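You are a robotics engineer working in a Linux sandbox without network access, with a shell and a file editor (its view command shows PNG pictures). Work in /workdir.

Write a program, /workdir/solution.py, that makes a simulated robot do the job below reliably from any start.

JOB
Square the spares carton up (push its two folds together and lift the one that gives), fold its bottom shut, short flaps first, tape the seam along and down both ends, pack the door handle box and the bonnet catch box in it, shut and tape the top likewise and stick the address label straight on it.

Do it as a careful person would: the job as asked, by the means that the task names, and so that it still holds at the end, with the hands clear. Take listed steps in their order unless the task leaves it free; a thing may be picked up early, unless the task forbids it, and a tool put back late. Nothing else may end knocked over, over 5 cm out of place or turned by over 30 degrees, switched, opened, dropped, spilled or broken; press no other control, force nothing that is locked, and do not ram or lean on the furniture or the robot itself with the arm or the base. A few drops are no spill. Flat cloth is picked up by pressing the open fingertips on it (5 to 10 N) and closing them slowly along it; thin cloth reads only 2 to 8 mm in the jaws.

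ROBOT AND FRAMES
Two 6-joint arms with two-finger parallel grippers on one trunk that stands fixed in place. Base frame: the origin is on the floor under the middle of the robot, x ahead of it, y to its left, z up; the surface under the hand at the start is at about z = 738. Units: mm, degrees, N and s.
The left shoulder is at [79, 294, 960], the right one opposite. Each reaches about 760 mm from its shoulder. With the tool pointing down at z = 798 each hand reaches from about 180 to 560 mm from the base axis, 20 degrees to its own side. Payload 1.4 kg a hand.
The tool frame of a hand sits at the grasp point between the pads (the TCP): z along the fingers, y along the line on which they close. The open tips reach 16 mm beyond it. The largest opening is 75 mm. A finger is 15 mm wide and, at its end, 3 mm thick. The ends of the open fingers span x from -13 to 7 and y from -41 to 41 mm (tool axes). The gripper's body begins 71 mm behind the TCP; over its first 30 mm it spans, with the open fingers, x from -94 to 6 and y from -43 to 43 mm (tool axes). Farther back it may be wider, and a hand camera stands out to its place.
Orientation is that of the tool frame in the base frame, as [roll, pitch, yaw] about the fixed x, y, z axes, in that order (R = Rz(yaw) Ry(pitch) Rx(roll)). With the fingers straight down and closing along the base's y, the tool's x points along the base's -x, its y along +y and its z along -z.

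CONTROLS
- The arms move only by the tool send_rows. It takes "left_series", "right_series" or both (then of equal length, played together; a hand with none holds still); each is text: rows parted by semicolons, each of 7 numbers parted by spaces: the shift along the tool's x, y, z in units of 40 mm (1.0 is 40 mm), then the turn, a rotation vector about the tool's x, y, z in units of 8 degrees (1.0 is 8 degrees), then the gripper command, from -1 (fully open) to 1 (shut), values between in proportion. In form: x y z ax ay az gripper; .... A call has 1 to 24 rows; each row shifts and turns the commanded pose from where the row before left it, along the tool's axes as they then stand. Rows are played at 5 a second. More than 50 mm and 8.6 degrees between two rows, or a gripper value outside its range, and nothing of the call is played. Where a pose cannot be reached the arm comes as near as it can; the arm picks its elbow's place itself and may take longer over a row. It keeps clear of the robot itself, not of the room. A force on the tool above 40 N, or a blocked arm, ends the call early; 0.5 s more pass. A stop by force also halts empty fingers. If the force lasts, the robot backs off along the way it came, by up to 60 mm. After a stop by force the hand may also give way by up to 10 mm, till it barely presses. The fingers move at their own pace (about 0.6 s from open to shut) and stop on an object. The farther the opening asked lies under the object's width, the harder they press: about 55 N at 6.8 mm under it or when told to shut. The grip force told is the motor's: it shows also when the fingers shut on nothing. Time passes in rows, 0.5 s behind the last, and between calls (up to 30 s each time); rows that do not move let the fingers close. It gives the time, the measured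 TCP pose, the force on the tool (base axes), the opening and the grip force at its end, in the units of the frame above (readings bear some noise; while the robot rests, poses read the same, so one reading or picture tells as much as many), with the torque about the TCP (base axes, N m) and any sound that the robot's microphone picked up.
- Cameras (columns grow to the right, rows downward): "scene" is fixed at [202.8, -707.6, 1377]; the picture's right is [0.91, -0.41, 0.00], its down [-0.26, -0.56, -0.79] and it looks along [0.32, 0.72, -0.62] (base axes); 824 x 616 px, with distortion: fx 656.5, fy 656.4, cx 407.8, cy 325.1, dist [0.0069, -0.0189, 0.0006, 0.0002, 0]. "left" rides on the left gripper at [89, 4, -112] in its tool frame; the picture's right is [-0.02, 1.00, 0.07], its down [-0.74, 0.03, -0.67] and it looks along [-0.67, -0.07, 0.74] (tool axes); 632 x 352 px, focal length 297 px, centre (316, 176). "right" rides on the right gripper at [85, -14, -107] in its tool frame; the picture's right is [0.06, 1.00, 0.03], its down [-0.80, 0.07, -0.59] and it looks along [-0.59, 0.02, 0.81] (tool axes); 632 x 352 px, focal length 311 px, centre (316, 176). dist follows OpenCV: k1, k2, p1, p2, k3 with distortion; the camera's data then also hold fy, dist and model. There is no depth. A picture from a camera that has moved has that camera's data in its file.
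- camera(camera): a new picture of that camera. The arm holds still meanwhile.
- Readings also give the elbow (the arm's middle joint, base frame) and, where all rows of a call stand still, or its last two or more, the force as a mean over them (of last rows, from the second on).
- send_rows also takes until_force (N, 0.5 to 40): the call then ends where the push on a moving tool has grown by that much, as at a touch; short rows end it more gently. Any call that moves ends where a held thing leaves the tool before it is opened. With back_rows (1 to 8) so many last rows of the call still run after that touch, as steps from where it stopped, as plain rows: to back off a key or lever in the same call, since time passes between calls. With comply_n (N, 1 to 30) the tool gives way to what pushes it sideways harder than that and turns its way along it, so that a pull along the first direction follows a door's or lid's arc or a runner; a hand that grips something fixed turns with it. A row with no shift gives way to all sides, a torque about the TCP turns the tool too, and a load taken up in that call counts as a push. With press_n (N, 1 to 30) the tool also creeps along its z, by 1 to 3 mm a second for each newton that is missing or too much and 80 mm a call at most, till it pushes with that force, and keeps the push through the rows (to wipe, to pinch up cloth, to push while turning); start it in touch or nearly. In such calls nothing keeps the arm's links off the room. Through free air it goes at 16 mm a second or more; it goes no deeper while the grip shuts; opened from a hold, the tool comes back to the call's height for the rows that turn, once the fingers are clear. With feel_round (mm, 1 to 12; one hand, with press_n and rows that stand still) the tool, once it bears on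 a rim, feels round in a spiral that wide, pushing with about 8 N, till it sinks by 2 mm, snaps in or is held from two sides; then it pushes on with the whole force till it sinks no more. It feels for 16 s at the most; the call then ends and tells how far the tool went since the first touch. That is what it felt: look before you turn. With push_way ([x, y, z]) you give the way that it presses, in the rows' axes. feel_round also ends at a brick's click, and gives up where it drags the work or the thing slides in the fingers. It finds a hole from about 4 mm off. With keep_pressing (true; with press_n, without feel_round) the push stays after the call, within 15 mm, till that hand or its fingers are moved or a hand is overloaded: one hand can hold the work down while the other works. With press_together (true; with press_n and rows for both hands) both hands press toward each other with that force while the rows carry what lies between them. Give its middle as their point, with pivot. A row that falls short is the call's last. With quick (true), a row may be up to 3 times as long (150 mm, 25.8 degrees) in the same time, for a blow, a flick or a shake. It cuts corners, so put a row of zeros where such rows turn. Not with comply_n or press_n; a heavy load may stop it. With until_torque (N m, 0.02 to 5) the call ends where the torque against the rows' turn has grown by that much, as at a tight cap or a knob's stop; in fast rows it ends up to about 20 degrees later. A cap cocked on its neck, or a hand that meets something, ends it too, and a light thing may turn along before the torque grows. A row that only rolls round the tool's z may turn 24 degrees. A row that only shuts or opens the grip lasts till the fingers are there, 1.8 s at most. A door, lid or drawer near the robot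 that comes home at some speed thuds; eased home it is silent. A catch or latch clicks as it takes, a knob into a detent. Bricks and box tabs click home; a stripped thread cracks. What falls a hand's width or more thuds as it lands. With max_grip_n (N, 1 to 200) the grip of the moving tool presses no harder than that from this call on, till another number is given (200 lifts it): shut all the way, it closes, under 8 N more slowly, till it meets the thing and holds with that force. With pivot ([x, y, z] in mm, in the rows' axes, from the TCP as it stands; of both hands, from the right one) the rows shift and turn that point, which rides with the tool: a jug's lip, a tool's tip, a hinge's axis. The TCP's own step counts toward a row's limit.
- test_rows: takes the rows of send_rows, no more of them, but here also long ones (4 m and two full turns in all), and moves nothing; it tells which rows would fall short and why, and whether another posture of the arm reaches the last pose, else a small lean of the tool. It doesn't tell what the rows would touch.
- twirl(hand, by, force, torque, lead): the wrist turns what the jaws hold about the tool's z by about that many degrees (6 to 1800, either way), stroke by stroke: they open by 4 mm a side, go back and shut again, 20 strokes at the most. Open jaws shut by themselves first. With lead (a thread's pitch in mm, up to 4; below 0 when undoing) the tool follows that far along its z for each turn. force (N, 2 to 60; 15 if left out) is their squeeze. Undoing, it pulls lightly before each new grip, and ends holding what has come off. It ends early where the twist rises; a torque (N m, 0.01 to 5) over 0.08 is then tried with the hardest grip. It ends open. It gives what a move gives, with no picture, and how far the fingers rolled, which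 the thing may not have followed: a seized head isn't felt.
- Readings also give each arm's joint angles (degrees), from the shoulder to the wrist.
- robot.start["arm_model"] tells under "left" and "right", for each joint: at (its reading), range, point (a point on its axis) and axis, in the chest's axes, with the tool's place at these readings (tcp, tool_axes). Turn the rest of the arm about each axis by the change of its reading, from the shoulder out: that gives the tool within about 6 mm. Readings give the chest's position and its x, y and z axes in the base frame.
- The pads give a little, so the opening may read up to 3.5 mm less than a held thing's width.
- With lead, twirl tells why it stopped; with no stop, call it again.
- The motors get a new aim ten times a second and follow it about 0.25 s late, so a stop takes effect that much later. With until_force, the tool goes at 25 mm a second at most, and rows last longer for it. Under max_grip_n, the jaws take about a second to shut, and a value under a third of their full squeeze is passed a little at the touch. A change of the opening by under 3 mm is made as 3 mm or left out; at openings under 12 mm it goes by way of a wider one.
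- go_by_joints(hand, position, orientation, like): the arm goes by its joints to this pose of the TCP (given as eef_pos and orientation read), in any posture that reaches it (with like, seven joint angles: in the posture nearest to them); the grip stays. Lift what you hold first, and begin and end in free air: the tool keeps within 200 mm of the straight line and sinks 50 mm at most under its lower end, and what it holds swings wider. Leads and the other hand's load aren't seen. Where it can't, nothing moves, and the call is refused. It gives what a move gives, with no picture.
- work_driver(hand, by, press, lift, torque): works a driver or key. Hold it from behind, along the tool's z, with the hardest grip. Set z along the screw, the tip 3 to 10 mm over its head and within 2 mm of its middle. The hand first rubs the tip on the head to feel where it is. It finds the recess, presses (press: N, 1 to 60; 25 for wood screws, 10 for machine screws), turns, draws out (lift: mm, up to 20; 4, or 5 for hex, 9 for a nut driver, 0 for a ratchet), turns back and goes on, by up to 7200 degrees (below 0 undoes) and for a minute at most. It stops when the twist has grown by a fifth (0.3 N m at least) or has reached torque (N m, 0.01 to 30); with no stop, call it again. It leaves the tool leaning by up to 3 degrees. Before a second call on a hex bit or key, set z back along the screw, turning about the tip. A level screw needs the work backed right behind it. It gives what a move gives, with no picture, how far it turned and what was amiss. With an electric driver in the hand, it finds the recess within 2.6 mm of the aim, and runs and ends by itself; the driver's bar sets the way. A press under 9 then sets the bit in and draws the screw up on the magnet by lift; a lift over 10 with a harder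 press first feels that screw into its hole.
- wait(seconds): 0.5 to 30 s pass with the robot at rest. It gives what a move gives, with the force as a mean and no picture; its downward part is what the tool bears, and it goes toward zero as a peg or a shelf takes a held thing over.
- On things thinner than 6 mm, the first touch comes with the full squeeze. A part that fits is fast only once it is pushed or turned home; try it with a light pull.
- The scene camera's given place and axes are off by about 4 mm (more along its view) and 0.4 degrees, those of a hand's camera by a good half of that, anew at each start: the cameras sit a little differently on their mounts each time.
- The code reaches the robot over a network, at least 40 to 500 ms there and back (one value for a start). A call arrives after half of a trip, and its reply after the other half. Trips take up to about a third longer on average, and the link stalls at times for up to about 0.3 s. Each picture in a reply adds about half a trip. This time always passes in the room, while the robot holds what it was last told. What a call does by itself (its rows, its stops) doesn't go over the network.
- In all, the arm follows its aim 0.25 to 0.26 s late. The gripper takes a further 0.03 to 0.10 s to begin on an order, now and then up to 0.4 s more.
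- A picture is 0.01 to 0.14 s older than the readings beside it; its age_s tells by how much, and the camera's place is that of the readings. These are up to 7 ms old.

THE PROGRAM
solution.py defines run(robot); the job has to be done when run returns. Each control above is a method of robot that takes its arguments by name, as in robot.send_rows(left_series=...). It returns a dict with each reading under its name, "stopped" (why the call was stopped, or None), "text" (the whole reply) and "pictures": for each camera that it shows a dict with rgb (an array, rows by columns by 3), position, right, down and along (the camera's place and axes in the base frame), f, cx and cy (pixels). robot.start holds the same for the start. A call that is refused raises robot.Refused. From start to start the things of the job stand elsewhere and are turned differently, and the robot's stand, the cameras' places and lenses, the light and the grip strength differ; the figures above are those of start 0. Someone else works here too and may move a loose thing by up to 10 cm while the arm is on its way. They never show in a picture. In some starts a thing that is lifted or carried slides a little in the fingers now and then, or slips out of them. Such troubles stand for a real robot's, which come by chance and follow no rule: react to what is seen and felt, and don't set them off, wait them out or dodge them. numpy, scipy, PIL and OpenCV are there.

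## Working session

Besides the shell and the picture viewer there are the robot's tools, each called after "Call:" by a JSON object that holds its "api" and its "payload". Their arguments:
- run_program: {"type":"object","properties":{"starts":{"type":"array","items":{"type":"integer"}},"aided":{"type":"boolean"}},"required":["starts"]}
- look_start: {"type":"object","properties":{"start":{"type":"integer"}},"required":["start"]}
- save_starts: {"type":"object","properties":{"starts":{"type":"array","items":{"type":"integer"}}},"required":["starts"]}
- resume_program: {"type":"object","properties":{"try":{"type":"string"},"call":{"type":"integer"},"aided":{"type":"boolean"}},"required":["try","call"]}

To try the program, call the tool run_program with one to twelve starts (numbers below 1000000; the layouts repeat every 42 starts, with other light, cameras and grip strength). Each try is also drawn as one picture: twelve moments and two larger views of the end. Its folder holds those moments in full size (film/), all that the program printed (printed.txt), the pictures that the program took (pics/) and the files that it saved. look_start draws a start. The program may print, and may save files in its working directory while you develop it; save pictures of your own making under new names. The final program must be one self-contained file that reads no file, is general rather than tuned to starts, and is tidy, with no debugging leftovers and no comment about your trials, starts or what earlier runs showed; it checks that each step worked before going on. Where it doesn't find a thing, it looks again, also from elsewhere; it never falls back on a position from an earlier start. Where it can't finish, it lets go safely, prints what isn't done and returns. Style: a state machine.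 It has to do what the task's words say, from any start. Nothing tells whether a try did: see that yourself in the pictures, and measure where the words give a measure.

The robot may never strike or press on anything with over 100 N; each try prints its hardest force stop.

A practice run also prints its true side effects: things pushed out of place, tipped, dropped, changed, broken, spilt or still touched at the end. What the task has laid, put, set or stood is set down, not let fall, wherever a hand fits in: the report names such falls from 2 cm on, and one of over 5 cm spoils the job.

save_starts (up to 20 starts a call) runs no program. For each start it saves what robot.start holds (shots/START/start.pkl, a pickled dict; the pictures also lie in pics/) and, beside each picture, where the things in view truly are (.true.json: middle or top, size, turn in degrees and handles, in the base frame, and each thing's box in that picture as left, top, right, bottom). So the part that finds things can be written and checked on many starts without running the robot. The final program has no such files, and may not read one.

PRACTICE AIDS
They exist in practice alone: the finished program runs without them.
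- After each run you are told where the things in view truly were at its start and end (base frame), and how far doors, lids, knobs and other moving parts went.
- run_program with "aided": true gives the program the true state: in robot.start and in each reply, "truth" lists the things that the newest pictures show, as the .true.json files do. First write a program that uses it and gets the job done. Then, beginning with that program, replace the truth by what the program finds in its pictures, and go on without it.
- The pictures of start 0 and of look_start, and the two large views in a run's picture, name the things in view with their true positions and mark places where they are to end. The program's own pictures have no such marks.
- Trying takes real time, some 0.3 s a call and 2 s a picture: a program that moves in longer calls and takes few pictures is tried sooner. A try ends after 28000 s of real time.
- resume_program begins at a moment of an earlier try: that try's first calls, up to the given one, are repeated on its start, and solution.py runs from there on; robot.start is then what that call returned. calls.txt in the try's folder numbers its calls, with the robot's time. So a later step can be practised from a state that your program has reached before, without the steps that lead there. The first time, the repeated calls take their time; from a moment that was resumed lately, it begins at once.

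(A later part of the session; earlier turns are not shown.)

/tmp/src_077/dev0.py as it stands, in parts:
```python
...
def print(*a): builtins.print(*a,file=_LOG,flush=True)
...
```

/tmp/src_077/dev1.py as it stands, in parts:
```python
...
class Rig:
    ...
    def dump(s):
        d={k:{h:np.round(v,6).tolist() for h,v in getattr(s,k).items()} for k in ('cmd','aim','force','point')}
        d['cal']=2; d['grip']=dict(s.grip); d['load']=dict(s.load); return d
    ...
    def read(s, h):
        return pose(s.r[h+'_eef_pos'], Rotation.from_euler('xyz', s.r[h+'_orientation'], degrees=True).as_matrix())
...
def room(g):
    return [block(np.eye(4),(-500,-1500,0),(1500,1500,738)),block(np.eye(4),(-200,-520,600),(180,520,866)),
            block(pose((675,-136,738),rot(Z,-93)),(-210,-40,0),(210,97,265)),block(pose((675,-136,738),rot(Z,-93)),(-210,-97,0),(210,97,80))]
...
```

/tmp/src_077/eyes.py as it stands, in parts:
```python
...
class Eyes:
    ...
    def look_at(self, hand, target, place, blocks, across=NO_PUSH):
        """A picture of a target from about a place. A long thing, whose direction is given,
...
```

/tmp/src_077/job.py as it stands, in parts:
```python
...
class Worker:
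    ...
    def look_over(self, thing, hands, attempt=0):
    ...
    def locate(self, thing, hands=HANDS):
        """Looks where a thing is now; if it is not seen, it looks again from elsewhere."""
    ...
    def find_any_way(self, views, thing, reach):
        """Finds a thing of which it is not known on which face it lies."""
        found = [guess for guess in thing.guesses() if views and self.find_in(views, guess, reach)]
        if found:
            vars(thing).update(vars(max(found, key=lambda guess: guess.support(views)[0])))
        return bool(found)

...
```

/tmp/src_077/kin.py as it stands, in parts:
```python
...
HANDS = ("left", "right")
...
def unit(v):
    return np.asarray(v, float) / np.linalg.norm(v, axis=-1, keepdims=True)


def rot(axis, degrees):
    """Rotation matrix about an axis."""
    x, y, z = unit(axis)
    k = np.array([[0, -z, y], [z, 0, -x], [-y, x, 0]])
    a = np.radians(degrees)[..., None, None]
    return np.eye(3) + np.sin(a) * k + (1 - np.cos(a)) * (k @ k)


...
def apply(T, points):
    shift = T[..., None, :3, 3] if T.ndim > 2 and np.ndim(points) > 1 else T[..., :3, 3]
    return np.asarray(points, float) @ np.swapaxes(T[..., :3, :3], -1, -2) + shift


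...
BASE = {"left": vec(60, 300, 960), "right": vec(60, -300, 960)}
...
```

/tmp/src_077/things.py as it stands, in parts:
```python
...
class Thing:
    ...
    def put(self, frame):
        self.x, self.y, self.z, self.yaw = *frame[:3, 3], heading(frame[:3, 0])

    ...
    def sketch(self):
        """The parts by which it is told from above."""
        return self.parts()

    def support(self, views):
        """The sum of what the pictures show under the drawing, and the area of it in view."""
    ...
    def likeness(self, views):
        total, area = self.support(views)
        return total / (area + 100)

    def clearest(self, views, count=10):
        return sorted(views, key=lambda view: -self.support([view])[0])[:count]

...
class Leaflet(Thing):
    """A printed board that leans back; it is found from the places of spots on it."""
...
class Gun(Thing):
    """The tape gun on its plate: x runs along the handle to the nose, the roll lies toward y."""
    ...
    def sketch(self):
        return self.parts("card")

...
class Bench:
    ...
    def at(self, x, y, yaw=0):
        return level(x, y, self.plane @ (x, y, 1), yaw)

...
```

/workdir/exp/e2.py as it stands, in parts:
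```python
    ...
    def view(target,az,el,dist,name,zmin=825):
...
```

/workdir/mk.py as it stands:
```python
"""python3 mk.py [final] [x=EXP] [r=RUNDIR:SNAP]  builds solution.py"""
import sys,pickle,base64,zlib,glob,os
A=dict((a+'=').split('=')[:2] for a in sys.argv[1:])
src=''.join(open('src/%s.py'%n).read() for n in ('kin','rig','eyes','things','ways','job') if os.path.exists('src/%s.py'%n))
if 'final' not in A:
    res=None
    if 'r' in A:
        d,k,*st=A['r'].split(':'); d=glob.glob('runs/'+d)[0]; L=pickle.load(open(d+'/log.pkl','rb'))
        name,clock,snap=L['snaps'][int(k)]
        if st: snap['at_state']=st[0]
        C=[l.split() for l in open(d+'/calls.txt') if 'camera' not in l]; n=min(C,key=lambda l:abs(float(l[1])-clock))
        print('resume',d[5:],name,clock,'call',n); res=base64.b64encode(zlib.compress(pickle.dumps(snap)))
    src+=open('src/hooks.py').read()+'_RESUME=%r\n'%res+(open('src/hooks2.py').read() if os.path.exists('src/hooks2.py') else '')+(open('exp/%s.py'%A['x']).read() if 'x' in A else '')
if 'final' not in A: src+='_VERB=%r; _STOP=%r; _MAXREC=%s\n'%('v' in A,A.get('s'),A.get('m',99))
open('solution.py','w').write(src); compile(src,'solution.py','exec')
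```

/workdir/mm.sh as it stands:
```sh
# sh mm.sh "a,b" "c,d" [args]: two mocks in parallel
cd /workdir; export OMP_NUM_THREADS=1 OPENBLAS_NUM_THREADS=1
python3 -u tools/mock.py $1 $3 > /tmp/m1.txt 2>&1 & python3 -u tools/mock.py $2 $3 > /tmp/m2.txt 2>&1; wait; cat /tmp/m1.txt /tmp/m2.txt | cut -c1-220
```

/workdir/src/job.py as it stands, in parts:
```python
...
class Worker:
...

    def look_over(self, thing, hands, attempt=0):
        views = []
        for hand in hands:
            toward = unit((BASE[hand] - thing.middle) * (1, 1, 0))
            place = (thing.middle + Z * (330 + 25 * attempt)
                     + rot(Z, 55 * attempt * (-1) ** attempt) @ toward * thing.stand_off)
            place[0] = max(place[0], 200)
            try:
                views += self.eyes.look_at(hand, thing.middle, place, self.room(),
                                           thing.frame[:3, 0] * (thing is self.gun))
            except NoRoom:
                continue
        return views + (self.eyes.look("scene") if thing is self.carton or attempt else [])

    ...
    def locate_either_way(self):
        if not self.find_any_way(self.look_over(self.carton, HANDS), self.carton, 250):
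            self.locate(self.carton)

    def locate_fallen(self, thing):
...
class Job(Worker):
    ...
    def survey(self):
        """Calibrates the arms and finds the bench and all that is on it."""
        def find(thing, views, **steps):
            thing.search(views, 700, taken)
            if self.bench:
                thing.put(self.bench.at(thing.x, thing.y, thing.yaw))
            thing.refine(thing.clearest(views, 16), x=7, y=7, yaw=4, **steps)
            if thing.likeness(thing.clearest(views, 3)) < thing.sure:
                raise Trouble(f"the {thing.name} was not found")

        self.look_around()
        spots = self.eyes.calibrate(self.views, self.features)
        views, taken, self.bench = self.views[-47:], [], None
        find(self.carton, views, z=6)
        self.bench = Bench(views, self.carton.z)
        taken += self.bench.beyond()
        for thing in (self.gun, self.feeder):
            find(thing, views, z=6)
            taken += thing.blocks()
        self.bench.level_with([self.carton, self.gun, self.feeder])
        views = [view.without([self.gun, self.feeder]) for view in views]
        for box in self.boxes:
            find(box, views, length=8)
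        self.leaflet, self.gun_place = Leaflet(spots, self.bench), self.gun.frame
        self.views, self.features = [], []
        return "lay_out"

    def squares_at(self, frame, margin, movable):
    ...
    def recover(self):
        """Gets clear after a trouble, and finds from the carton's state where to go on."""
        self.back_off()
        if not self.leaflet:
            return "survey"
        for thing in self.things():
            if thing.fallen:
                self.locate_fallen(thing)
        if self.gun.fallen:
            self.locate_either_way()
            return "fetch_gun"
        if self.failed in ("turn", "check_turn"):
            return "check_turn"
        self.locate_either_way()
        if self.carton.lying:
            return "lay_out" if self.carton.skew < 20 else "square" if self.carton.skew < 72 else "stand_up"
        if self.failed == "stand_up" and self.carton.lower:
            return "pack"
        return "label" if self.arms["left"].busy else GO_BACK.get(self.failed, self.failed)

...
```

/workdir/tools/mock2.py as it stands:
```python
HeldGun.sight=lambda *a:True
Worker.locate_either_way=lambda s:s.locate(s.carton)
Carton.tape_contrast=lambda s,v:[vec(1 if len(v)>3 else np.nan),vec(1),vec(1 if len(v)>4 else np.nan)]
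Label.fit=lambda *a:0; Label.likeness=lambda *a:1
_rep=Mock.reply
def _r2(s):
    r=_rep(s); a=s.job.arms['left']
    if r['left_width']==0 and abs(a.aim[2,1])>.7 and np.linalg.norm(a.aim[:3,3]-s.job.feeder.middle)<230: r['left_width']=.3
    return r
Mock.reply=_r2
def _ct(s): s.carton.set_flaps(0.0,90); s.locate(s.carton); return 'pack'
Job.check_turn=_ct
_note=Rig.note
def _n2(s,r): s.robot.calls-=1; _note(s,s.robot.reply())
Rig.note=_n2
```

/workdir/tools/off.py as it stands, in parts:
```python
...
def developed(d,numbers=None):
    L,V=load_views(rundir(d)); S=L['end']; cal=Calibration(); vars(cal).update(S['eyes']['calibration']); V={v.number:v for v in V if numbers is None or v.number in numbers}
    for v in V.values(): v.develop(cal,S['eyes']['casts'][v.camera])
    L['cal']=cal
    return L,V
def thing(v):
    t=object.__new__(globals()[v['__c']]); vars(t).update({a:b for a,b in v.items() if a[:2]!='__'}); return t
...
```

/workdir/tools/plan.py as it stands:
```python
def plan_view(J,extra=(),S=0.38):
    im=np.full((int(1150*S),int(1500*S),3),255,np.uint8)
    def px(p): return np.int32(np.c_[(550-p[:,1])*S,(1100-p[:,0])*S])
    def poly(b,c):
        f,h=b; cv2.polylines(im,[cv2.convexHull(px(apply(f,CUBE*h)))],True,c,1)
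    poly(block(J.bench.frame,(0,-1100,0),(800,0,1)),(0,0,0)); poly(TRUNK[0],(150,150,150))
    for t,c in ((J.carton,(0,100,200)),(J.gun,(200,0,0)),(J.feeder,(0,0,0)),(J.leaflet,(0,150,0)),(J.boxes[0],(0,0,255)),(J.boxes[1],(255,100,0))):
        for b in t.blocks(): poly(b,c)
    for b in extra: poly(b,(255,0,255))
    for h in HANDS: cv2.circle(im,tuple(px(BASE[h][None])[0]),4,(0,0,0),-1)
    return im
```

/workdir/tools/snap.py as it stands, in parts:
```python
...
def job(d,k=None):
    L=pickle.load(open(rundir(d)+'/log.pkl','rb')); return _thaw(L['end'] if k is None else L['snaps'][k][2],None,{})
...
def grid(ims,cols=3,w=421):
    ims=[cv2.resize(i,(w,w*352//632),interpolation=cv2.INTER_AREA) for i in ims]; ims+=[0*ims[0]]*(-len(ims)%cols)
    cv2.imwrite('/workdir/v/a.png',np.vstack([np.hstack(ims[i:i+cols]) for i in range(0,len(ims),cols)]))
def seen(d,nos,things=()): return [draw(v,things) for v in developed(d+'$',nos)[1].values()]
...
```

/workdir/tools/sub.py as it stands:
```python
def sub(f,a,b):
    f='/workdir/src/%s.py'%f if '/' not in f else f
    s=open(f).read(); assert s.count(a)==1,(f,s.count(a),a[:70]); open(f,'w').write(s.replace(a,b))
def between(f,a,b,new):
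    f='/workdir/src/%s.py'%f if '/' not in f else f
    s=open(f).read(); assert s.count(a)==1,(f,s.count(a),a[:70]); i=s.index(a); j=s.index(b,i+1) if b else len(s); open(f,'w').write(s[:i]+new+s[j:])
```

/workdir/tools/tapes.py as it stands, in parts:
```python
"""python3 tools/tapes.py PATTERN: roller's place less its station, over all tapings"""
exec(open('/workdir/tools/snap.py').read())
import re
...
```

```bash
cd /workdir && sed -n '1,330p' src/things.py
```

```text
# ---------------------------------------------------------------- the things of the job
# A thing is drawn as a list of parts, each the corners of a convex solid and its colour. It
# is found by changing its values till that drawing fits the pictures best.

CUBE = np.array(list(itertools.product((-1, 1), repeat=3)))


def slab(low, high):
    return np.where(CUBE < 0, vec(*low), vec(*high))


def drum(x, y, radius, low, high):
    return np.array([(x + radius * cos(a), y + radius * sin(a), z)
                     for a in range(0, 360, 15) for z in (low, high)])


def patch(low, high):
    """Points that cover a rectangle just above the bench."""
    return np.mgrid[low[0]:high[0]:9j, low[1]:high[1]:7j, 8:9].reshape(3, -1).T


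class Thing:
    """Something that stands on the bench; its frame lies on the bench top."""

    name, size = "", (0, 0, 0)
    sure = 0.5                              # the likeness from which it counts as found
    weight, squeeze = 0, 200                # N
    stand_off = 140                         # from how far aside it is looked at
    lies = (0,)                             # the turns about its length with which it can lie
    lie, fallen = 0, False
    balance = point = vec(0, 0, 20)         # its centre of gravity, and where it bears on the work

    def __init__(self):
        self.x, self.y, self.z, self.yaw = 450.0, -200.0, 740.0, 0.0

    @property
    def frame(self):
        return level(self.x, self.y, self.z, self.yaw)

    @property
    def middle(self):
        return apply(self.frame, Z * self.size[2] / 2)

    def put(self, frame):
        self.x, self.y, self.z, self.yaw = *frame[:3, 3], heading(frame[:3, 0])

    def bounds(self):
        """Opposite corners of the blocks that hold the thing, in its frame."""
        x, y, z = self.size
        return [((-x / 2, -y / 2, 0), (x / 2, y / 2, z))]

    def blocks(self):
        return [block(self.frame, *corners) for corners in self.bounds()]

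    def outline(self):
        return np.vstack([patch(*corners) for corners in self.bounds()])

    def balls(self):
        """Balls that fill the thing, in its frame."""
        x, y, z = self.size
        return np.array([(a, 0, z / 2, 0.55 * y) for a in np.linspace(0.4 * y - x / 2, x / 2 - 0.4 * y, 4)])

    def parts(self):
        raise NotImplementedError

    def guesses(self):
        """A copy of the thing for each way in which it may lie."""
        guesses = [copy.copy(self) for _ in self.lies]
        for guess, lie in zip(guesses, self.lies):
            guess.lie = lie
        return guesses

    def sketch(self):
        """The parts by which it is told from above."""
        return self.parts()

    def support(self, views):
        """The sum of what the pictures show under the drawing, and the area of it in view."""
        frame = self.frame
        parts = [(apply(frame, corners), colour) for corners, colour in self.parts()]
        colours = sorted({colour for _, colour in parts})
        total = area = 0
        for view in views:
            pixels = [view.pixels(corners) for corners, _ in parts]
            low, high = [np.clip(end, 0, view.free.shape[::-1]).astype(int)
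                         for end in (np.vstack(pixels).min(0), np.vstack(pixels).max(0) + 2)]
            if np.any(high <= low) or min(view.depths(c).min() for c, _ in parts) < 10:
                continue
            window = np.s_[low[1]:high[1], low[0]:high[0]]
            drawing = np.zeros((high - low)[::-1], np.uint8)
            for corners, (_, colour) in zip(pixels, parts):
                paint(drawing, corners - low, colours.index(colour) + 1)
            for number, colour in enumerate(colours, 1):
                total += view.shows(colour, window)[drawing == number].sum() / 100
            area += np.count_nonzero(drawing * view.free[window])
        return total, area

    def likeness(self, views):
        total, area = self.support(views)
        return total / (area + 100)

    def clearest(self, views, count=10):
        return sorted(views, key=lambda view: -self.support([view])[0])[:count]

    def refine(self, views, **steps):
        """Fits the named values, beginning with steps of the given sizes."""
        def misfit(values):
            vars(self).update(zip(steps, values * sizes))
            return -self.support(views)[0]

        sizes = vec(*steps.values())
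        values = np.array([getattr(self, name) for name in steps]) / sizes
        for scale in (1, -0.6, 0.3):
            simplex = values + scale * np.eye(len(steps) + 1)[:, 1:]
            values = minimize(misfit, values, method="Nelder-Mead", options={
                "initial_simplex": simplex, "xatol": 0.03, "fatol": np.inf}).x
        misfit(values)

    def fit(self, views):
        self.refine(views, x=6, y=6, yaw=4)

    def follow(self, views, bench, reach, others):
        """Finds the thing at or within reach of its last place, and tells whether it is sure."""
        here, elsewhere = copy.copy(self), copy.copy(self)
        here.fit(views)
        if here.likeness(views) < 0.85:
            elsewhere.search(views, reach, others)
            elsewhere.put(bench.at(elsewhere.x, elsewhere.y, elsewhere.yaw))
            elsewhere.fit(views)
            if elsewhere.support(views)[0] > 1.05 * max(here.support(views)[0], 0):
                here = elsewhere
        found = here.likeness(here.clearest(views, 2)) > self.sure
        if found:
            vars(self).update(vars(here))
        return found

    def search(self, views, reach, others=()):
        """Tries every place within reach of the last one, and every turn, in a view from above."""
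        grid = np.moveaxis(np.mgrid[-reach:reach:5.0, -reach:reach:5.0, :1][..., 0], 0, -1)
        grid += self.frame[:3, 3]
        parts, charts = self.sketch(), []
        for corners, colour in parts:
            points = grid + Z * corners[:, 2].max()
            charts.append(sum(view.sample(view.shows(colour), points) / 100 for view in views)
                          / (0.3 + sum(view.sample(view.free, points) for view in views)))
        taken = gaps_to_blocks((grid + Z * 15, 8), others) < 0
        best = -np.inf
        for yaw in range(0, 360, 6):
            drawing, score = np.zeros((101, 101), np.uint8), -9.0 * taken
            for number, (corners, _) in enumerate(parts, 1):
                paint(drawing, (corners @ rot(Z, yaw).T)[:, 1::-1] / 5 + 50, number)
            for number, chart in enumerate(charts, 1):
                part = np.float32(drawing == number)
                rim = cv2.dilate(part, np.ones((7, 7))) - part
                score += cv2.filter2D(chart, -1, part / part.sum() - 0.7 * rim / rim.sum(),
                                      borderType=cv2.BORDER_CONSTANT)
            if score.max() > best:
                best = score.max()
                self.put(level(*grid.reshape(-1, 3)[score.argmax()], yaw))


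class SmallBox(Thing):
    """A coloured box with a white band along its top. On any other face it is taken as square."""

    sure, weight, squeeze, lies = 0.15, 1.5, 20, (0, 90)

    def __init__(self, name, colour, length, proportions):
        super().__init__()
        self.name, self.colour, self.length, self.proportions = name, colour, length, proportions

    @property
    def size(self):
        return self.length * vec(1, *([np.mean(self.proportions)] * 2 if self.lie else self.proportions))

    @property
    def girth(self):
        return self.size[1]

    def parts(self):
        body = slab((-.5, -.5, 0), (.5, .5, 1)) * self.size, "some " + self.colour
        band = slab((-.48, -.42, 1), (.48, -.02, 1)) * self.size, "any"
        return [body] if self.lie else [body, band]

    def search(self, views, reach, others=()):
        def merit(frame):
            self.put(frame)
            return self.support(views)[0]

        super().search(views, reach, others)
        self.put(max([self.frame @ level(x, y, 0, yaw) for x in (-15, 0, 15)
                      for y in range(-49, 50, 7) for yaw in (0, 180)], key=merit))


class Feeder(Thing):
    """The feeder with the label, whose free end points along -y."""

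    name, size, sure = "address label", (120, 118, 75), 0.35
    label_end, loaded = vec(0, -83, 75), True

    def blocks(self):
        return super().blocks() + [block(self.frame, (-38, -83, 0), (38, 0, 75))] * self.loaded

    def parts(self):
        return [(slab((-59, -51, 0), (59, 58, 73)), "dark"),
                (slab((-38, -83, 75), (38, 31, 75)), "pale")]


class Label(Thing):
    """The address label where it lies on the carton."""

    name = "label"

    def parts(self):
        return [(slab((-65, -42, 0), (65, 42, 0)), "card"), (slab((-57, -38, 0), (57, 38, 0)), "no card")]


class Leaflet(Thing):
    """A printed board that leans back; it is found from the places of spots on it."""

    name, size = "leaflet", (420, 193, 265)
    board = pose((0, -96, 0), rot(X, 60))

    def __init__(self, spots, bench):
        super().__init__()
        heights = spots[:, 2] - np.c_[spots[:, :2], np.ones(len(spots))] @ bench.plane
        raised = (heights > 25) & (heights < 280) & (gaps_to_blocks((spots, 15), bench.beyond()) > 0)
        spots, heights, most = spots[raised], heights[raised], 0
        for yaw in range(-180, 0):
            along, depth, _ = (spots @ rot(Z, yaw)).T
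            depth = depth - heights * cos(60) / sin(60) + 96
            agree = np.abs(depth - depth[:, None]) < 6
            if agree.sum(1).max(initial=0) > most:
                on = agree[agree.sum(1).argmax()]
                middle = np.percentile(along[on], (1, 99)).mean() + 6, depth[on].mean(), 0
                self.put(bench.at(*(rot(Z, yaw) @ middle)[:2], yaw))
                most = on.sum()
        if most < 30:
            raise Trouble("the leaflet was not found")

    def parts(self):
        return [(apply(self.board, slab((-210, 0, 0), (210, 305, 0))), "pale")]

    def blocks(self):
        return [block(self.frame @ self.board, (-215, 0, -20), (215, 310, 5)),
                block(self.frame, (-215, -80, 0), (215, 100, 40))]


class Gun(Thing):
    """The tape gun on its plate: x runs along the handle to the nose, the roll lies toward y."""

    name, size, sure = "tape gun", (307, 125, 58), 0.25
    weight, balance, point, girth = 4.5, vec(10, 0, 29), vec(129, -50, 29), 22
    stand_off = 30
    lies = {0: (0, 29), 180: (3.5, 28), 90: (7, 56), -90: (22, 55)}     # its slope, and the hub's height

    @property
    def rolled(self):
        """From the gun on its plate to the gun as it lies."""
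        slope, height = self.lies[self.lie]
        return pose((26, 7, height), rot(Y, -slope) @ rot(X, self.lie)) @ pose((-26, -7, -29))

    def parts(self, roll="some card"):
        parts = [(slab((-153, -27, 18), (-33, -7, 42)), "bluish"), (drum(26, 7, 54, 5, 53), roll)]
        if self.lie % 180:
            parts.append((np.vstack([drum(132, -50, 12, 5, 53), drum(60, 45, 3, 5, 53)]), roll))
        else:
            face = 29 + 25 * cos(self.lie)
            parts += [(drum(26, 7, 38, face, face), "any"), (drum(26, 7, 36, face, face), "bluish")]
        if self.lie == 180:
            parts.append((np.array([(-45, -33, 0), (-45, 23, 0), (62, 23, 0), (138, -55, 0)]), "grey"))
        rolled = self.rolled
        return [(apply(rolled, corners), colour) for corners, colour in parts]

    def sketch(self):
        return self.parts("card")

    def bounds(self):
        return [((-154, -28, 0), (0, -6, 44)), ((-30, -48, 0), (82, 62, 58)), ((82, -63, 0), (154, 20, 58))]

    def blocks(self):
        return [block(self.frame @ self.rolled, *corners) for corners in self.bounds()]

    def outline(self):
        return apply(self.rolled, super().outline())

    def balls(self):
        balls = np.array([(26 + 30 * cos(a), 7 + 30 * sin(a), 29, 30) for a in range(0, 360, 60)]
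                         + [(141, -50, 15, 15), (141, -50, 43, 15), (110, -15, 29, 29)]
                         + [(x, -17, 29, 17) for x in (-60, -100, -140)])
        return np.c_[apply(self.rolled, balls[:, :3]), balls[:, 3]]


class HeldGun(Gun):
    """The gun in a hand; it may have slid along its handle, or swung between the pads."""

    def __init__(self, tool, grip):
        super().__init__()
        self.tool, self.first_grip, self.slid, self.swung = tool, grip, 0.0, 0.0

    @property
    def grip(self):
        return pose(self.slid * X) @ self.first_grip @ pose(R=rot(Y, self.swung))

    @property
    def frame(self):
        return self.tool @ inv(self.grip)

    def parts(self):
        return [(slab((91, -50, -5), (166, -50, 63)), "no warm"),
                (np.vstack([drum(132, -50, 10, 5, 53), drum(101, -40, 12, 5, 53)]), "some warm")]

    def sight(self, view):
        """Fits both values to a view along the seam, and tells whether the gun sits well."""
        def merit(name, value):
            setattr(self, name, value)
            return self.support([view])[0]

        for _ in range(2):
            self.swung = max(np.arange(-20, 20, 0.3), key=partial(merit, "swung"))
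            self.slid = max(np.arange(-35, 35.0), key=partial(merit, "slid"))
        return self.support([view])[0] > 200 and abs(self.slid) < 22 and abs(self.swung) < 9


SIDES = ("right", "back", "left", "front")
CARD, FLAP = 3.4, 76.5


class Carton(Thing):
```

```bash
cd /workdir && python3 - <<'E'
exec(open('/workdir/tools/sub.py').read())
sub('job','''        if not self.find_any_way(self.look_over(self.carton, HANDS), self.carton, 250):
            self.locate(self.carton)
''','''        views = self.look_over(self.carton, HANDS)
        return views if self.find_any_way(views, self.carton, 250) else self.locate(self.carton)
''')
E
grep "tape g\|^[0-9]" runs/077_start37/out.txt | head -14 | cut -c1-120; grep "tape g" runs/077_start10/out.txt | cut -c1-120; sed -n '/^def seen/,$p' tools/snap.py | head -30; sed -n '/def shows/,/def sample/p' src/eyes.py; grep -n "COLOURS" -A22 src/eyes.py | head -50
```

```text
0 come_home t0 cpu0
1 survey t4 cpu0
2 lay_out t205 cpu28
  see tape g #48 (426 -508 71) err [0 9 1] 1.9  -0.03 NOT FOUND
  see tape g #50 (426 -508 71) err [0 9 1] 1.9  0.13 NOT FOUND
  see tape g #52 (429 -509 72) err [3 7 1] 2.4  0.33
  see tape g #53 (429 -512 71) err [3 5 1] 1.9  0.86
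  see tape g #53 (429 -511 72) err [3 6 1] 2.3  0.68
3 lay_out t298 cpu40
4 square t306 cpu40
5 stand_up t367 cpu42
6 fold_short t411 cpu48
7 fold_long t500 cpu56
8 take_gun t652 cpu72
  see tape g #92 (167 -536 126) err [ 47 -21   0] -38.1  0.69
  see tape g #93 (167 -536 126) err [ 47 -21   0] -38.1  -0.18 NOT FOUND
take_gun: the tape gun is no longer where it was
  see tape g #97 (119 -519 -14) err [-1 -4  0] 1.8  0.68
  see tape g #98 (119 -518 -16) err [-1 -3  0] -0.1  0.45
  see tape g #98 (119 -518 -16) err [-1 -3  0] 0.3  0.55
def seen(d,nos,things=()): return [draw(v,things) for v in developed(d+'$',nos)[1].values()]
np.set_printoptions(precision=1,suppress=True,linewidth=170)
def tipped(r,C):
    for t in r.get('truth') or []:
        if t['name'].endswith(' wall'):
            w=-unit(t['axis'])@C[:3,:3]; return 'T%s'%np.degrees(np.arcsin(w[:2]*np.sign(w[2]))).round().astype(int) if .5<abs(w[2])<.9993 else ''
    return ''
def spans(state,pat='06[1-9]*'):
    for d in sorted(glob.glob('/workdir/runs/'+pat)):
        try: S=pickle.load(open(d+'/log.pkl','rb'))['snaps']
        except Exception: continue
        for k,s in enumerate(S[:-1]):
            if s[0]==state: yield d.split('/')[-1]+'$',k,s[1],S[k+1][1]
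def best(J,hand,make,options,room,show=True,**k):
    O=list(itertools.product(*options)); W=np.array([poses_of(make(*o)) for o in O]); r=J.rig.rate(hand,W,room,**k); o=r.argmax()
    each=[J.rig.rate(hand,T[None,None],room,**k)[0] for T in W[o]]; i=int(np.argmin(each))
    if show: print(hand,O[o],'room %.0f at %d:'%(r[o],i),why(J,hand,W[o][i],room,k.get('opening',0)))
    return W[o]
def cmds(d,k,h):
    L=pickle.load(open(rundir(d)+'/log.pkl','rb')); J=job(d,k); T=J.arms[h].command; t0=L['snaps'][k][1]
    for n,kw,r in L['calls']:
        if r.get('clock',0)>t0+.01 and n=='go_by_joints' and kw['hand']==h: T=pose(kw['position'],Rotation.from_euler('xyz',kw['orientation'],degrees=True).as_matrix())
        if r.get('clock',0)>t0+.01 and h+'_series' in kw:
            for row in kw[h+'_series'].split(';'):
                v=np.array(row.split(),float); T=T@pose(v[:3]*40,from_rotvec(v[3:6]*8))
            J.arms[h].read(r); yield r,T,J.arms[h].reading
def history(d,word):
    L=pickle.load(open(rundir(d)+'/log.pkl','rb')); last={}
    for n,kw,r in L['calls']:
        for t in r.get('truth') or []:
    def shows(self, colour, window=np.s_[:]):
        """How well the pixels that nothing covers go with a colour, from -100 to 100."""
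        name, sign, least, most = SHADES.get(colour, (colour, 1, -100, 100))
        return np.clip(sign * self.amounts[name][window], least, most) * self.free[window]

    @cached_property
    def slopes(self):
        """How fast the logarithm of the brightness changes across and down the picture."""
        return np.dstack(np.gradient(np.log(self.tints()[0] + 10))[::-1]) * self.free[..., None]

    def without(self, things):
        """A copy of the picture in which some things are blanked out."""
        mask, view = np.zeros(self.free.shape, np.uint8), copy.copy(self)
        for thing in things:
            for corners, _ in thing.parts():
                corners = apply(thing.frame, corners)
                if self.depths(corners).min() > 10:
                    paint(mask, self.pixels(corners))
        view.free = self.free & (cv2.dilate(mask, np.ones((5, 5))) == 0)
        return view

    def sample(self, image, points):
```

```bash
cd /workdir && python3 - <<'E'
exec(open('tools/snap.py').read())
J=job('077_start37$',2); J2=job('077_start10$',10)
g=copy.copy(J2.gun); g.x,g.y,g.yaw=167,-536,126
grid(seen('077_start37',[48,49],[J.gun])+seen('077_start10',[92,93],[J2.gun,g]))
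print(J2.gun.x,J2.gun.y,J2.gun.yaw)
L,V=developed('077_start10$',[92]); v=list(V.values()); print(J2.gun.support(v),g.support(v))
E
sed -n 1,100p src/eyes.py
```

```text
140.80766685018457 -491.53245418002274 -96.19980822767388
(np.float64(8379.07), np.int64(14302)) (np.float64(9276.07), np.int64(13467))


# ---------------------------------------------------------------- cameras

CAMERAS = HANDS + ("scene",)
LOOKING_YAWS = {"left": (-72, 15), "right": (-120, 72)}
FINGER_OUTLINE = np.array([(9, -3, 20), (9, 6, 20), (-14, -3, 19), (-14, 6, 19), (9, 28, -52),
                           (9, 28, -66), (9, -3, -66), (-60, -3, -33), (-94, -3, -42)], float)
PALM_OUTLINE = np.array([(8, y, z) for y in (-66, 66) for z in (-56, -90)], float)
TRUNK_OUTLINES = [np.mgrid[-110:170:8j, -440:440:23j, 825:865:2j].reshape(3, -1).T,
                  np.mgrid[-100:10:2j, -50:50:2j, 865:1700:20j].reshape(3, -1).T]
# Colours that are told by others: by which, with what sign, and within what bounds.
SHADES = {"pale": ("dark", -1, -100, 100), "any": ("dark", 0, 0, 0),
          "no card": ("card", -1, -100, 100), "no warm": ("warm", -1, -100, 0),
          **{"some " + name: (name, 1, -25, 100) for name in ("red", "blue", "warm", "card")}}


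def small_move(values):
    return pose(values[:3], from_rotvec(values[3:]))


def paint(image, corners, value=1):
    """Fills the convex hull of some pixel positions."""
    hull = cv2.convexHull(np.rint(np.clip(corners, -4000, 4000) * 16).astype(np.int32))
    cv2.fillConvexPoly(image, hull, value, cv2.LINE_8, 4)


class View:
    """A picture without distortion, and how the arms were read when it was taken."""

    def __init__(self, camera, picture, arms):
        self.camera, self.rgb = camera, np.ascontiguousarray(picture["rgb"], np.uint8)
        self.lens = np.array([[picture["f"], 0, picture["cx"] - 0.5],
                              [0, picture.get("fy", picture["f"]), picture["cy"] - 0.5], [0, 0, 1]])
        if "dist" in picture:
            self.rgb = cv2.undistort(self.rgb, self.lens, np.array(picture["dist"], float))
        self.given = pose(picture["position"], axes(picture["along"], picture["right"]))
        self.place = self.given
        if camera in arms:
            self.given = inv(arms[camera].reading) @ self.given
        self.joints = {hand: arm.read_joints for hand, arm in arms.items()}
        self.widths = {hand: arm.width for hand, arm in arms.items()}
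        self.held = {hand: arm.held for hand, arm in arms.items()}

    def depths(self, points):
        return (points - self.place[:3, 3]) @ self.place[:3, 2]

    def pixels(self, points):
        seen = (points - self.place[:3, 3]) @ self.place[:3, :3]
        return seen[..., :2] / np.maximum(seen[..., 2:], 5) @ self.lens[:2, :2] + self.lens[:2, 2]

    def robot_mask(self, offsets):
        """Where the robot's own parts may cover the picture."""
        mask = np.zeros(self.rgb.shape[:2], np.uint8)
        for points in TRUNK_OUTLINES:
            ahead = points[self.depths(points) > 20]
            if len(ahead):
                paint(mask, self.pixels(ahead))
        for hand in HANDS:
            q = self.joints[hand] + offsets[hand]
            if hand == self.camera:
                tool = link_frames(hand, q)[-1]
                finger = FINGER_OUTLINE + Y * self.widths[hand] / 2
                for outline in (finger, finger * (1, -1, 1), PALM_OUTLINE):
                    paint(mask, self.pixels(apply(tool, outline)))
                continue
            centres, radii = arm_balls(hand, q, self.widths[hand], self.held[hand])
            for centre, radius in [*zip(centres, radii), (BASE[hand], 60)]:
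                depth = self.depths(centre)
                if depth > 2 * radius:
                    size = (1.2 * radius + 5) * self.lens[0, 0] / depth
                    cv2.circle(mask, self.pixels(centre).astype(int).tolist(), int(size), 1, -1)
        return mask > 0

    def tints(self):
        """Brightness, and the logarithms of red over green and of green over blue."""
        rgb = cv2.GaussianBlur(self.rgb.astype(np.float32), (0, 0), 0.7) + 8
        return rgb.mean(2), -np.diff(np.log(rgb))

    def develop(self, calibration, cast):
        """Places the picture in the room and rates each pixel, from -100 to 100, by colours."""
        self.place = calibration.place_of(self)
        self.free = ~self.robot_mask(calibration.offsets) & self.rgb.any(2)
        bright, tints = self.tints()
        red, yellow = np.moveaxis(tints - cast, -1, 0)
        lit = np.clip((bright - 22) / 12, 0, 1)
        shade = np.log(bright + 10)
        total, share = [cv2.blur(np.float32(image * self.free), (41, 41)) for image in (shade, 1)]
        dark = (total / np.maximum(share, 1e-3) - shade) / 0.2
        redness = lit * (red - 0.8 * np.maximum(yellow, 0)) / 0.1 - np.interp(bright, (45, 75), (4.4, 2.4))
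        brown, blue = lit * (0.5 * red + 0.87 * yellow), lit * (-0.8 * red - 0.6 * yellow)
        amounts = {"card": np.minimum(brown / 0.065 - 2, -redness),
                   "tape": np.minimum(brown / 0.08 - 6.5, -redness),
                   "warm": np.minimum(red / 0.05 - 4, (135 - bright) / 20),
                   "red": redness, "blue": blue / 0.1 - 2.2, "bluish": blue / 0.04 - 3.5,
                   "ink": lit * np.minimum(yellow - 0.1, 0.15 * yellow - red) / 0.04,
                   "dark": dark}
        amounts["grey"] = np.clip(-np.maximum(amounts["card"], amounts["bluish"]), -1, 0.2)
        self.amounts = {name: np.int8(100 * np.clip(amount, -1, 1)) for name, amount in amounts.items()}
```

View /workdir/v/a.png

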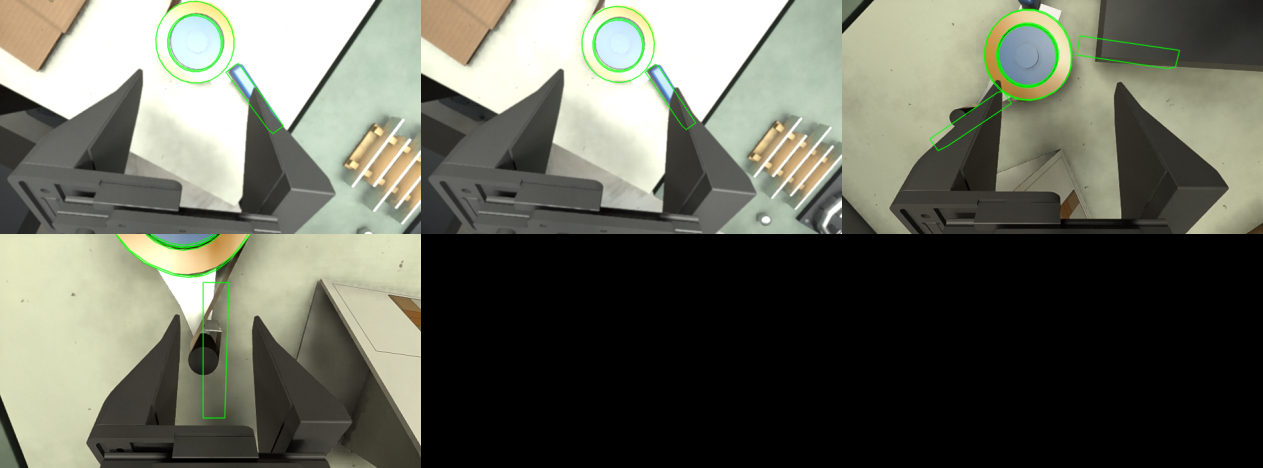

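```bash
cd /workdir && python3 - <<'E'
exec(open('/workdir/tools/sub.py').read())
sub('eyes','''"red": redness, "blue": blue / 0.1 - 2.2, "bluish": blue / 0.04 - 3.5,
''','''"red": redness, "blue": blue / 0.1 - 2.2,
                   "bluish": np.maximum(blue / 0.04 - 3.5, np.interp(bright, (180, 220), (-1, -0.1))),
''')
sub('things','''    def support(self, views):
        """The sum of what the pictures show under the drawing, and the area of it in view."""
        frame = self.frame
        parts = [(apply(frame, corners), colour) for corners, colour in self.parts()]
''','''    def support(self, views, count=None):
        """The sum of what the pictures show under the drawing, or under so many of its parts,
        and the area of it in view."""
        frame = self.frame
        parts = [(apply(frame, corners), colour) for corners, colour in self.parts()[:count]]
''')
sub('things','''    def sketch(self):
        return self.parts("card")
''','''    def sketch(self):
        return self.parts("card")

    def is_in(self, views):
        """The roll alone does not tell how the gun is turned, so the handle has to show too."""
        handles = [self.support([view], 1) for view in views]
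        return super().is_in(views) and any(total > 0.1 * area + 40 for total, area in handles)
''')
sub('things','''        found = here.likeness(here.clearest(views, 2)) > self.sure
        if found:''','''        if found := here.is_in(views):''')
sub('things','''    def refine(self, views, **steps):''','''    def is_in(self, views):
        return self.likeness(self.clearest(views, 2)) > self.sure

    def refine(self, views, **steps):''')
E
grep -n "def support" -A8 src/things.py | tail -10
cat > /tmp/g.py <<'E'
exec(open('/workdir/tools/snap.py').read())
import re
R=[]
for d in sorted(glob.glob('/workdir/runs/07[567]*')):
    n=d.split('/')[-1]; S={}
    for l in open(d+'/out.txt'):
        m=re.match(r'  see tape g #(\d+) \((\S+) (\S+) (\S+)\)',l)
        if m and 'lie' not in l: S[int(m[1])]=[float(m[i]) for i in (2,3,4)]
    if not S: continue
    J=job(n+'$',2); L,V=developed(n+'$',list(S))
    for k,v in V.items():
        if v.camera=='scene': continue
        g=Gun(); g.put(J.bench.at(*S[k])); t,a=g.support([v],1); R.append((t-.1*a-40,n,k,t,a,g.likeness([v])))
R.sort(); print(len(R))
for r in R[:16]: print(r[1],r[2],'handle %.0f/%d like %.2f'%r[3:])
print([ (r[1],r[2],round(r[5],2)) for r in sorted(R,key=lambda r:r[5])[:8]])
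E
python3 /tmp/g.py
```

```text
79:    def support(self, views, count=None):
80-        """The sum of what the pictures show under the drawing, or under so many of its parts,
81-        and the area of it in view."""
82-        frame = self.frame
83-        parts = [(apply(frame, corners), colour) for corners, colour in self.parts()[:count]]
84-        colours = sorted({colour for _, colour in parts})
85-        total = area = 0
86-        for view in views:
87-            pixels = [view.pixels(corners) for corners, _ in parts]
243
077_start10 93 handle -6102/6670 like -0.14
076_start26 93 handle -2516/2649 like -0.56
076_start26 104 handle -949/1204 like -0.50
076_start26 114 handle -730/1074 like -0.36
076_start26 124 handle -565/2353 like -0.26
077_start10 92 handle -17/17 like 0.68
075_start9 89 handle 0/0 like 0.50
077_start37 48 handle 191/940 like 0.12
077_start10 97 handle 218/704 like 0.68
075_start9 107 handle 614/2109 like 0.38
076_start23 86 handle 860/949 like 0.78
075_start9 98 handle 976/1168 like -0.18
077_start35 92 handle 1094/1464 like 0.70
076_start27 74 handle 1069/1211 like 0.63
076_start34 89 handle 1112/1324 like 0.68
076_start23 159 handle 1111/1195 like 0.73
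[('076_start26', 93, np.float64(-0.56)), ('076_start26', 104, np.float64(-0.5)), ('076_start26', 114, np.float64(-0.36)), ('076_start26', 124, np.float64(-0.26)), ('075_start9', 98, np.float64(-0.18)), ('077_start10', 93, np.float64(-0.14)), ('075_start9', 103, 0.0), ('077_start37', 48, np.float64(0.12))]
```

```bash
cd /workdir && python3 - <<'E'
exec(open('/workdir/tools/sub.py').read())
sub('job','''            toward = unit((BASE[hand] - thing.middle) * (1, 1, 0))
            place = (thing.middle + Z * (330 + 25 * attempt)
                     + rot(Z, 55 * attempt * (-1) ** attempt) @ toward * thing.stand_off)
            place[0] = max(place[0], 200)
            try:
                views += self.eyes.look_at(hand, thing.middle, place, self.room(),
                                           thing.frame[:3, 0] * (thing is self.gun))
            except NoRoom:
                continue
''','''            toward = unit((BASE[hand] - thing.middle) * (1, 1, 0))
            place = thing.middle + Z * (330 + 25 * attempt) + turn @ toward * thing.stand_off
            place[0] = max(place[0], 200)
            with suppress(NoRoom):
                views += self.eyes.look_at(hand, thing.middle, place, self.room(),
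                                           turn @ thing.frame[:3, 0] * (thing is self.gun))
''')
sub('job','''    def look_over(self, thing, hands, attempt=0):
        views = []
''','''    def look_over(self, thing, hands, attempt=0):
        views, turn = [], rot(Z, 55 * attempt * (-1) ** attempt)
''')
sub('job','''        self.leaflet, self.gun_place = Leaflet(spots, self.bench), self.gun.frame
        self.views, self.features = [], []
        return "lay_out"
''','''        self.leaflet = Leaflet(spots, self.bench)
        self.views, self.features = [], []
        return "note_gun"

    def note_gun(self):
        """Takes a close look at how the gun lies, for it is to be put back so."""
        self.locate(self.gun, ["right"])
        self.gun_place = self.gun.frame
        return "lay_out"
''')
E
cat tools/mock.py; sh mm.sh 10 37 | tail
```

```text
"""python3 tools/mock.py STARTS [v] [s=STOP] : plans the whole job with perfect perception and an ideal robot"""
import sys,traceback
exec(open('/workdir/tools/layouts.py').read())
for _n in ('ways','job'): exec(compile(open('/workdir/src/%s.py'%_n).read(),'/workdir/src/%s.py'%_n,'exec'))
class Mock:
    Refused=KeyError
    def __init__(s,k): s.start=pickle.load(open(f'/workdir/shots/{k}/start.pkl','rb')); s.t=0; s.calls=0; s.pics=0
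    def reply(s):
        r=dict(stopped=None,text='',heard='rip snap'); s.calls+=1
        for h,a in s.job.arms.items():
            q=a.joints; T=shifted(link_frames(h,q-droop(h,q,a.load(q,a.push)))[-1],0.5*a.push); r[h+'_eef_pos']=T[:3,3]; r[h+'_orientation']=Rotation.from_matrix(T[:3,:3]).as_euler('xyz',degrees=True)
            w=a.opening; j=s.job; r[h+'_force']=np.zeros(3)
            for t in (j.gun,*j.boxes):
                if j.leaflet and (a.thing is t or (t in j.things() and gaps_to_blocks((a.aim[:3,3],0),t.blocks())<0)): w=max(w,t.girth-1)
            if w==0 and j.leaflet and gaps_to_blocks((a.aim[:3,3],0),j.carton.blocks())<25: w=3
            r[h+'_width']=w; r[h+'_joint angles']=[0]*7
        return r
    def send_rows(s,**k): s.t+=0.7+0.2*max(v.count(';')+1 for n,v in k.items() if 'series' in n); return s.reply()
    def wait(s,seconds): s.t+=seconds+.2; return s.reply()
def _look(self,*c): self.rig.wait(.5); self.rig.robot.pics+=len(c); return list(c)
Eyes.look=_look; Worker.find_in=lambda *a,**k:True
if os.path.exists('/workdir/tools/mock2.py'): exec(open('/workdir/tools/mock2.py').read())
def make(k):
    m=Mock(k%42); j=m.job=Job(m); j.come_home(); f='/workdir/v/survey%d.pkl'%(k%42)
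    if os.path.exists(f):
        S=pickle.load(open(f,'rb')); j.leaflet=object.__new__(Leaflet); j.bench=object.__new__(Bench)
        for t,v in zip((j.carton,j.gun,j.feeder,j.leaflet,j.bench,*j.boxes),(S['carton'],S['gun'],S['feeder'],S['leaflet'],S['bench'],*S['boxes'])): vars(t).update({a:b for a,b in v.items() if a[:2]!='__'})
    else:
        A=layout(k%42); j.bench=A['bench']; j.carton=A['carton']; j.boxes=[A['door'],A['bonnet']]; j.feeder=A.get('feeder') or Feeder(); j.gun=A.get('gun') or Gun(); j.leaflet=A.get('leaflet') or object.__new__(Leaflet)
        for n,t,p in (('feeder',j.feeder,(360,-150,0,-100)),('gun',j.gun,(260,-910,0,-10)),('leaflet',j.leaflet,(560,-500,0,-92))):
            if n not in A: t.put(j.bench.frame@level(*p))
    if k>=42:
        R=np.random.default_rng(k); G=pose((400,-100,0))@level(*R.uniform(-12,12,2),R.uniform(-8,8),R.uniform(-2,2))@pose((-400,100,0))
        for t in j.things(): t.put(G@t.frame)
        j.bench.frame=G@j.bench.frame; j.bench.plane=j.bench.plane+Z*G[2,3]
    j.gun_place=j.gun.frame; j.waiting=list(j.boxes); j.movable=list(j.boxes)
    return m,j
def keep_surveys():
    for d in sorted(glob.glob('/workdir/runs/*/log.pkl')):
        if int(d.split('/')[-2][:3])<49: continue
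        f='/workdir/v/survey%d.pkl'%(int(d.split('start')[1].split('/')[0].split('_')[0])%42)
        if not os.path.exists(f):
            S=pickle.load(open(d,'rb'))['snaps']
            if len(S)>2 and S[0][0]=='come_home' and S[2][0]=='lay_out': pickle.dump(S[2][2],open(f,'wb'))
if __name__=='__main__' and len(sys.argv)>1:
    keep_surveys(); A=dict((a+'=').split('=')[:2] for a in sys.argv[2:])
    if 'v' in A:
        _c=Rig.choose
        def ch(self,h,mk,o,b,cost=None,**k):
            r=_c(self,h,mk,o,b,*([cost] if cost else []),**k); print('   choose',h,r if np.ndim(r[0])==0 else '',self.rate(h,np.array([poses_of(mk(*r))]),b,**k)); return r
        Rig.choose=ch
    for k in eval('['+sys.argv[1]+']'):
        m,j=make(k); state='lay_out'; t0=time.time(); seq=[]
        try:
            while state and hasattr(j,state) and state!=A.get('s') and len(seq)<40:
                if 'v' in A: print(state,round(m.t))
                seq.append(state); state=j.step(state)
            print(k,'ok',state,'t%.0f calls %d pics %d cpu %.0f'%(m.t,m.calls,m.pics,time.time()-t0),'lay_outs',seq.count('lay_out'))
        except Exception as e:
            exec(open('/workdir/tools/plan.py').read()); cv2.imwrite('/tmp/fail%d.png'%k,cv2.putText(plan_view(j,S=.3),str(k),(5,20),0,.7,(0,0,0))); m.job=None; j.rig.robot=None; pickle.dump(j,open('/tmp/fail%d.pkl'%k,'wb'))
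            print(k,'FAIL',state,len(seq),repr(e)[:70],' '.join('%s:%d'%(f.name,f.lineno) for f in traceback.extract_tb(e.__traceback__)[2:6]))
10 ok None t1314 calls 650 pics 108 cpu 118 lay_outs 4
37 ok None t1330 calls 650 pics 102 cpu 44 lay_outs 2
```

```bash
cd /workdir && python3 - <<'E'
exec(open('/workdir/tools/sub.py').read())
sub('job','''        if not self.leaflet:
            return "survey"
        for thing''','''        if self.gun_place is None:
            return self.failed
        for thing''')
s=open('tools/mock.py').read()
s=s.replace("if len(S)>2 and S[0][0]=='come_home' and S[2][0]=='lay_out': pickle.dump(S[2][2],open(f,'wb'))","if len(S)>3 and S[0][0]=='come_home' and S[3][0]=='lay_out' and S[2][0]=='note_gun': pickle.dump(S[3][2],open(f,'wb'))")
open('tools/mock.py','w').write(s)
E
rm v/survey10.pkl; sed -i 's/NOT FOUND/NOT FOUND/' s.py; cat s.py; rm -rf /tmp/src_078; cp -r src /tmp/src_078; python3 mk.py m=5
```

```text
"""python3 s.py [RUNNO]: compact summary of all tries of a run"""
import sys,glob,re,os
ds=sorted(glob.glob('runs/*')); n=sys.argv[1] if len(sys.argv)>1 else os.path.basename(ds[-1])[:3]
for d in sorted(glob.glob('runs/'+n+'*')):
    if not os.path.exists(d+'/out.txt'): print(d,open(d+'/printed.txt').read()[-700:]); continue
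    L=open(d+'/out.txt').read().split('\n'); out=[]; st=''; snaps=[]
    for l in L:
        m=re.match(r'(\d+) (\w+) t(\d+)',l)
        if m: st='%s:%s t%s'%m.groups(); continue
        if 'heard' in l:
            if 'snap' in l: snaps.append(l.split()[1].split('.')[0])
            if set(re.findall(r'[a-z]+',l))<={'heard','rip','snap'}: continue
        if l.startswith('  see'):
            m=re.search(r'err \[(.*?)\] (\S+)',l); bad='NOT' in l
            if m: e=[abs(float(x)) for x in m[1].split()]; bad|=(max(e[:2])>9 or abs(float(m[2]))>4) and e[2]<15
            bad|=any(abs(float(a)-float(b))>12 and min(float(a),float(b))<80 for a,b in re.findall(r'(-?\d+)/(-?\d+)',l)) and (not m or e[2]<15)
            if not bad or (m and e[2]>15): continue
        if l.startswith(('  gauge','  bench','    ')) or 'changed by as much' in l or not l: continue
        if l.startswith('  sight') and abs(float(l.split()[3]))<10 and abs(float(l.split()[5]))<4: continue
        out.append(('' if l.startswith(('  tape','  label','The','Not')) else '['+st+'] ')+re.sub(' +',' ',l.strip())[:150])
    print('==',d[5:],st,'snaps',*snaps); print(*['  '+o for o in out[:int(os.environ.get('N',14))]],sep='\n')
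```

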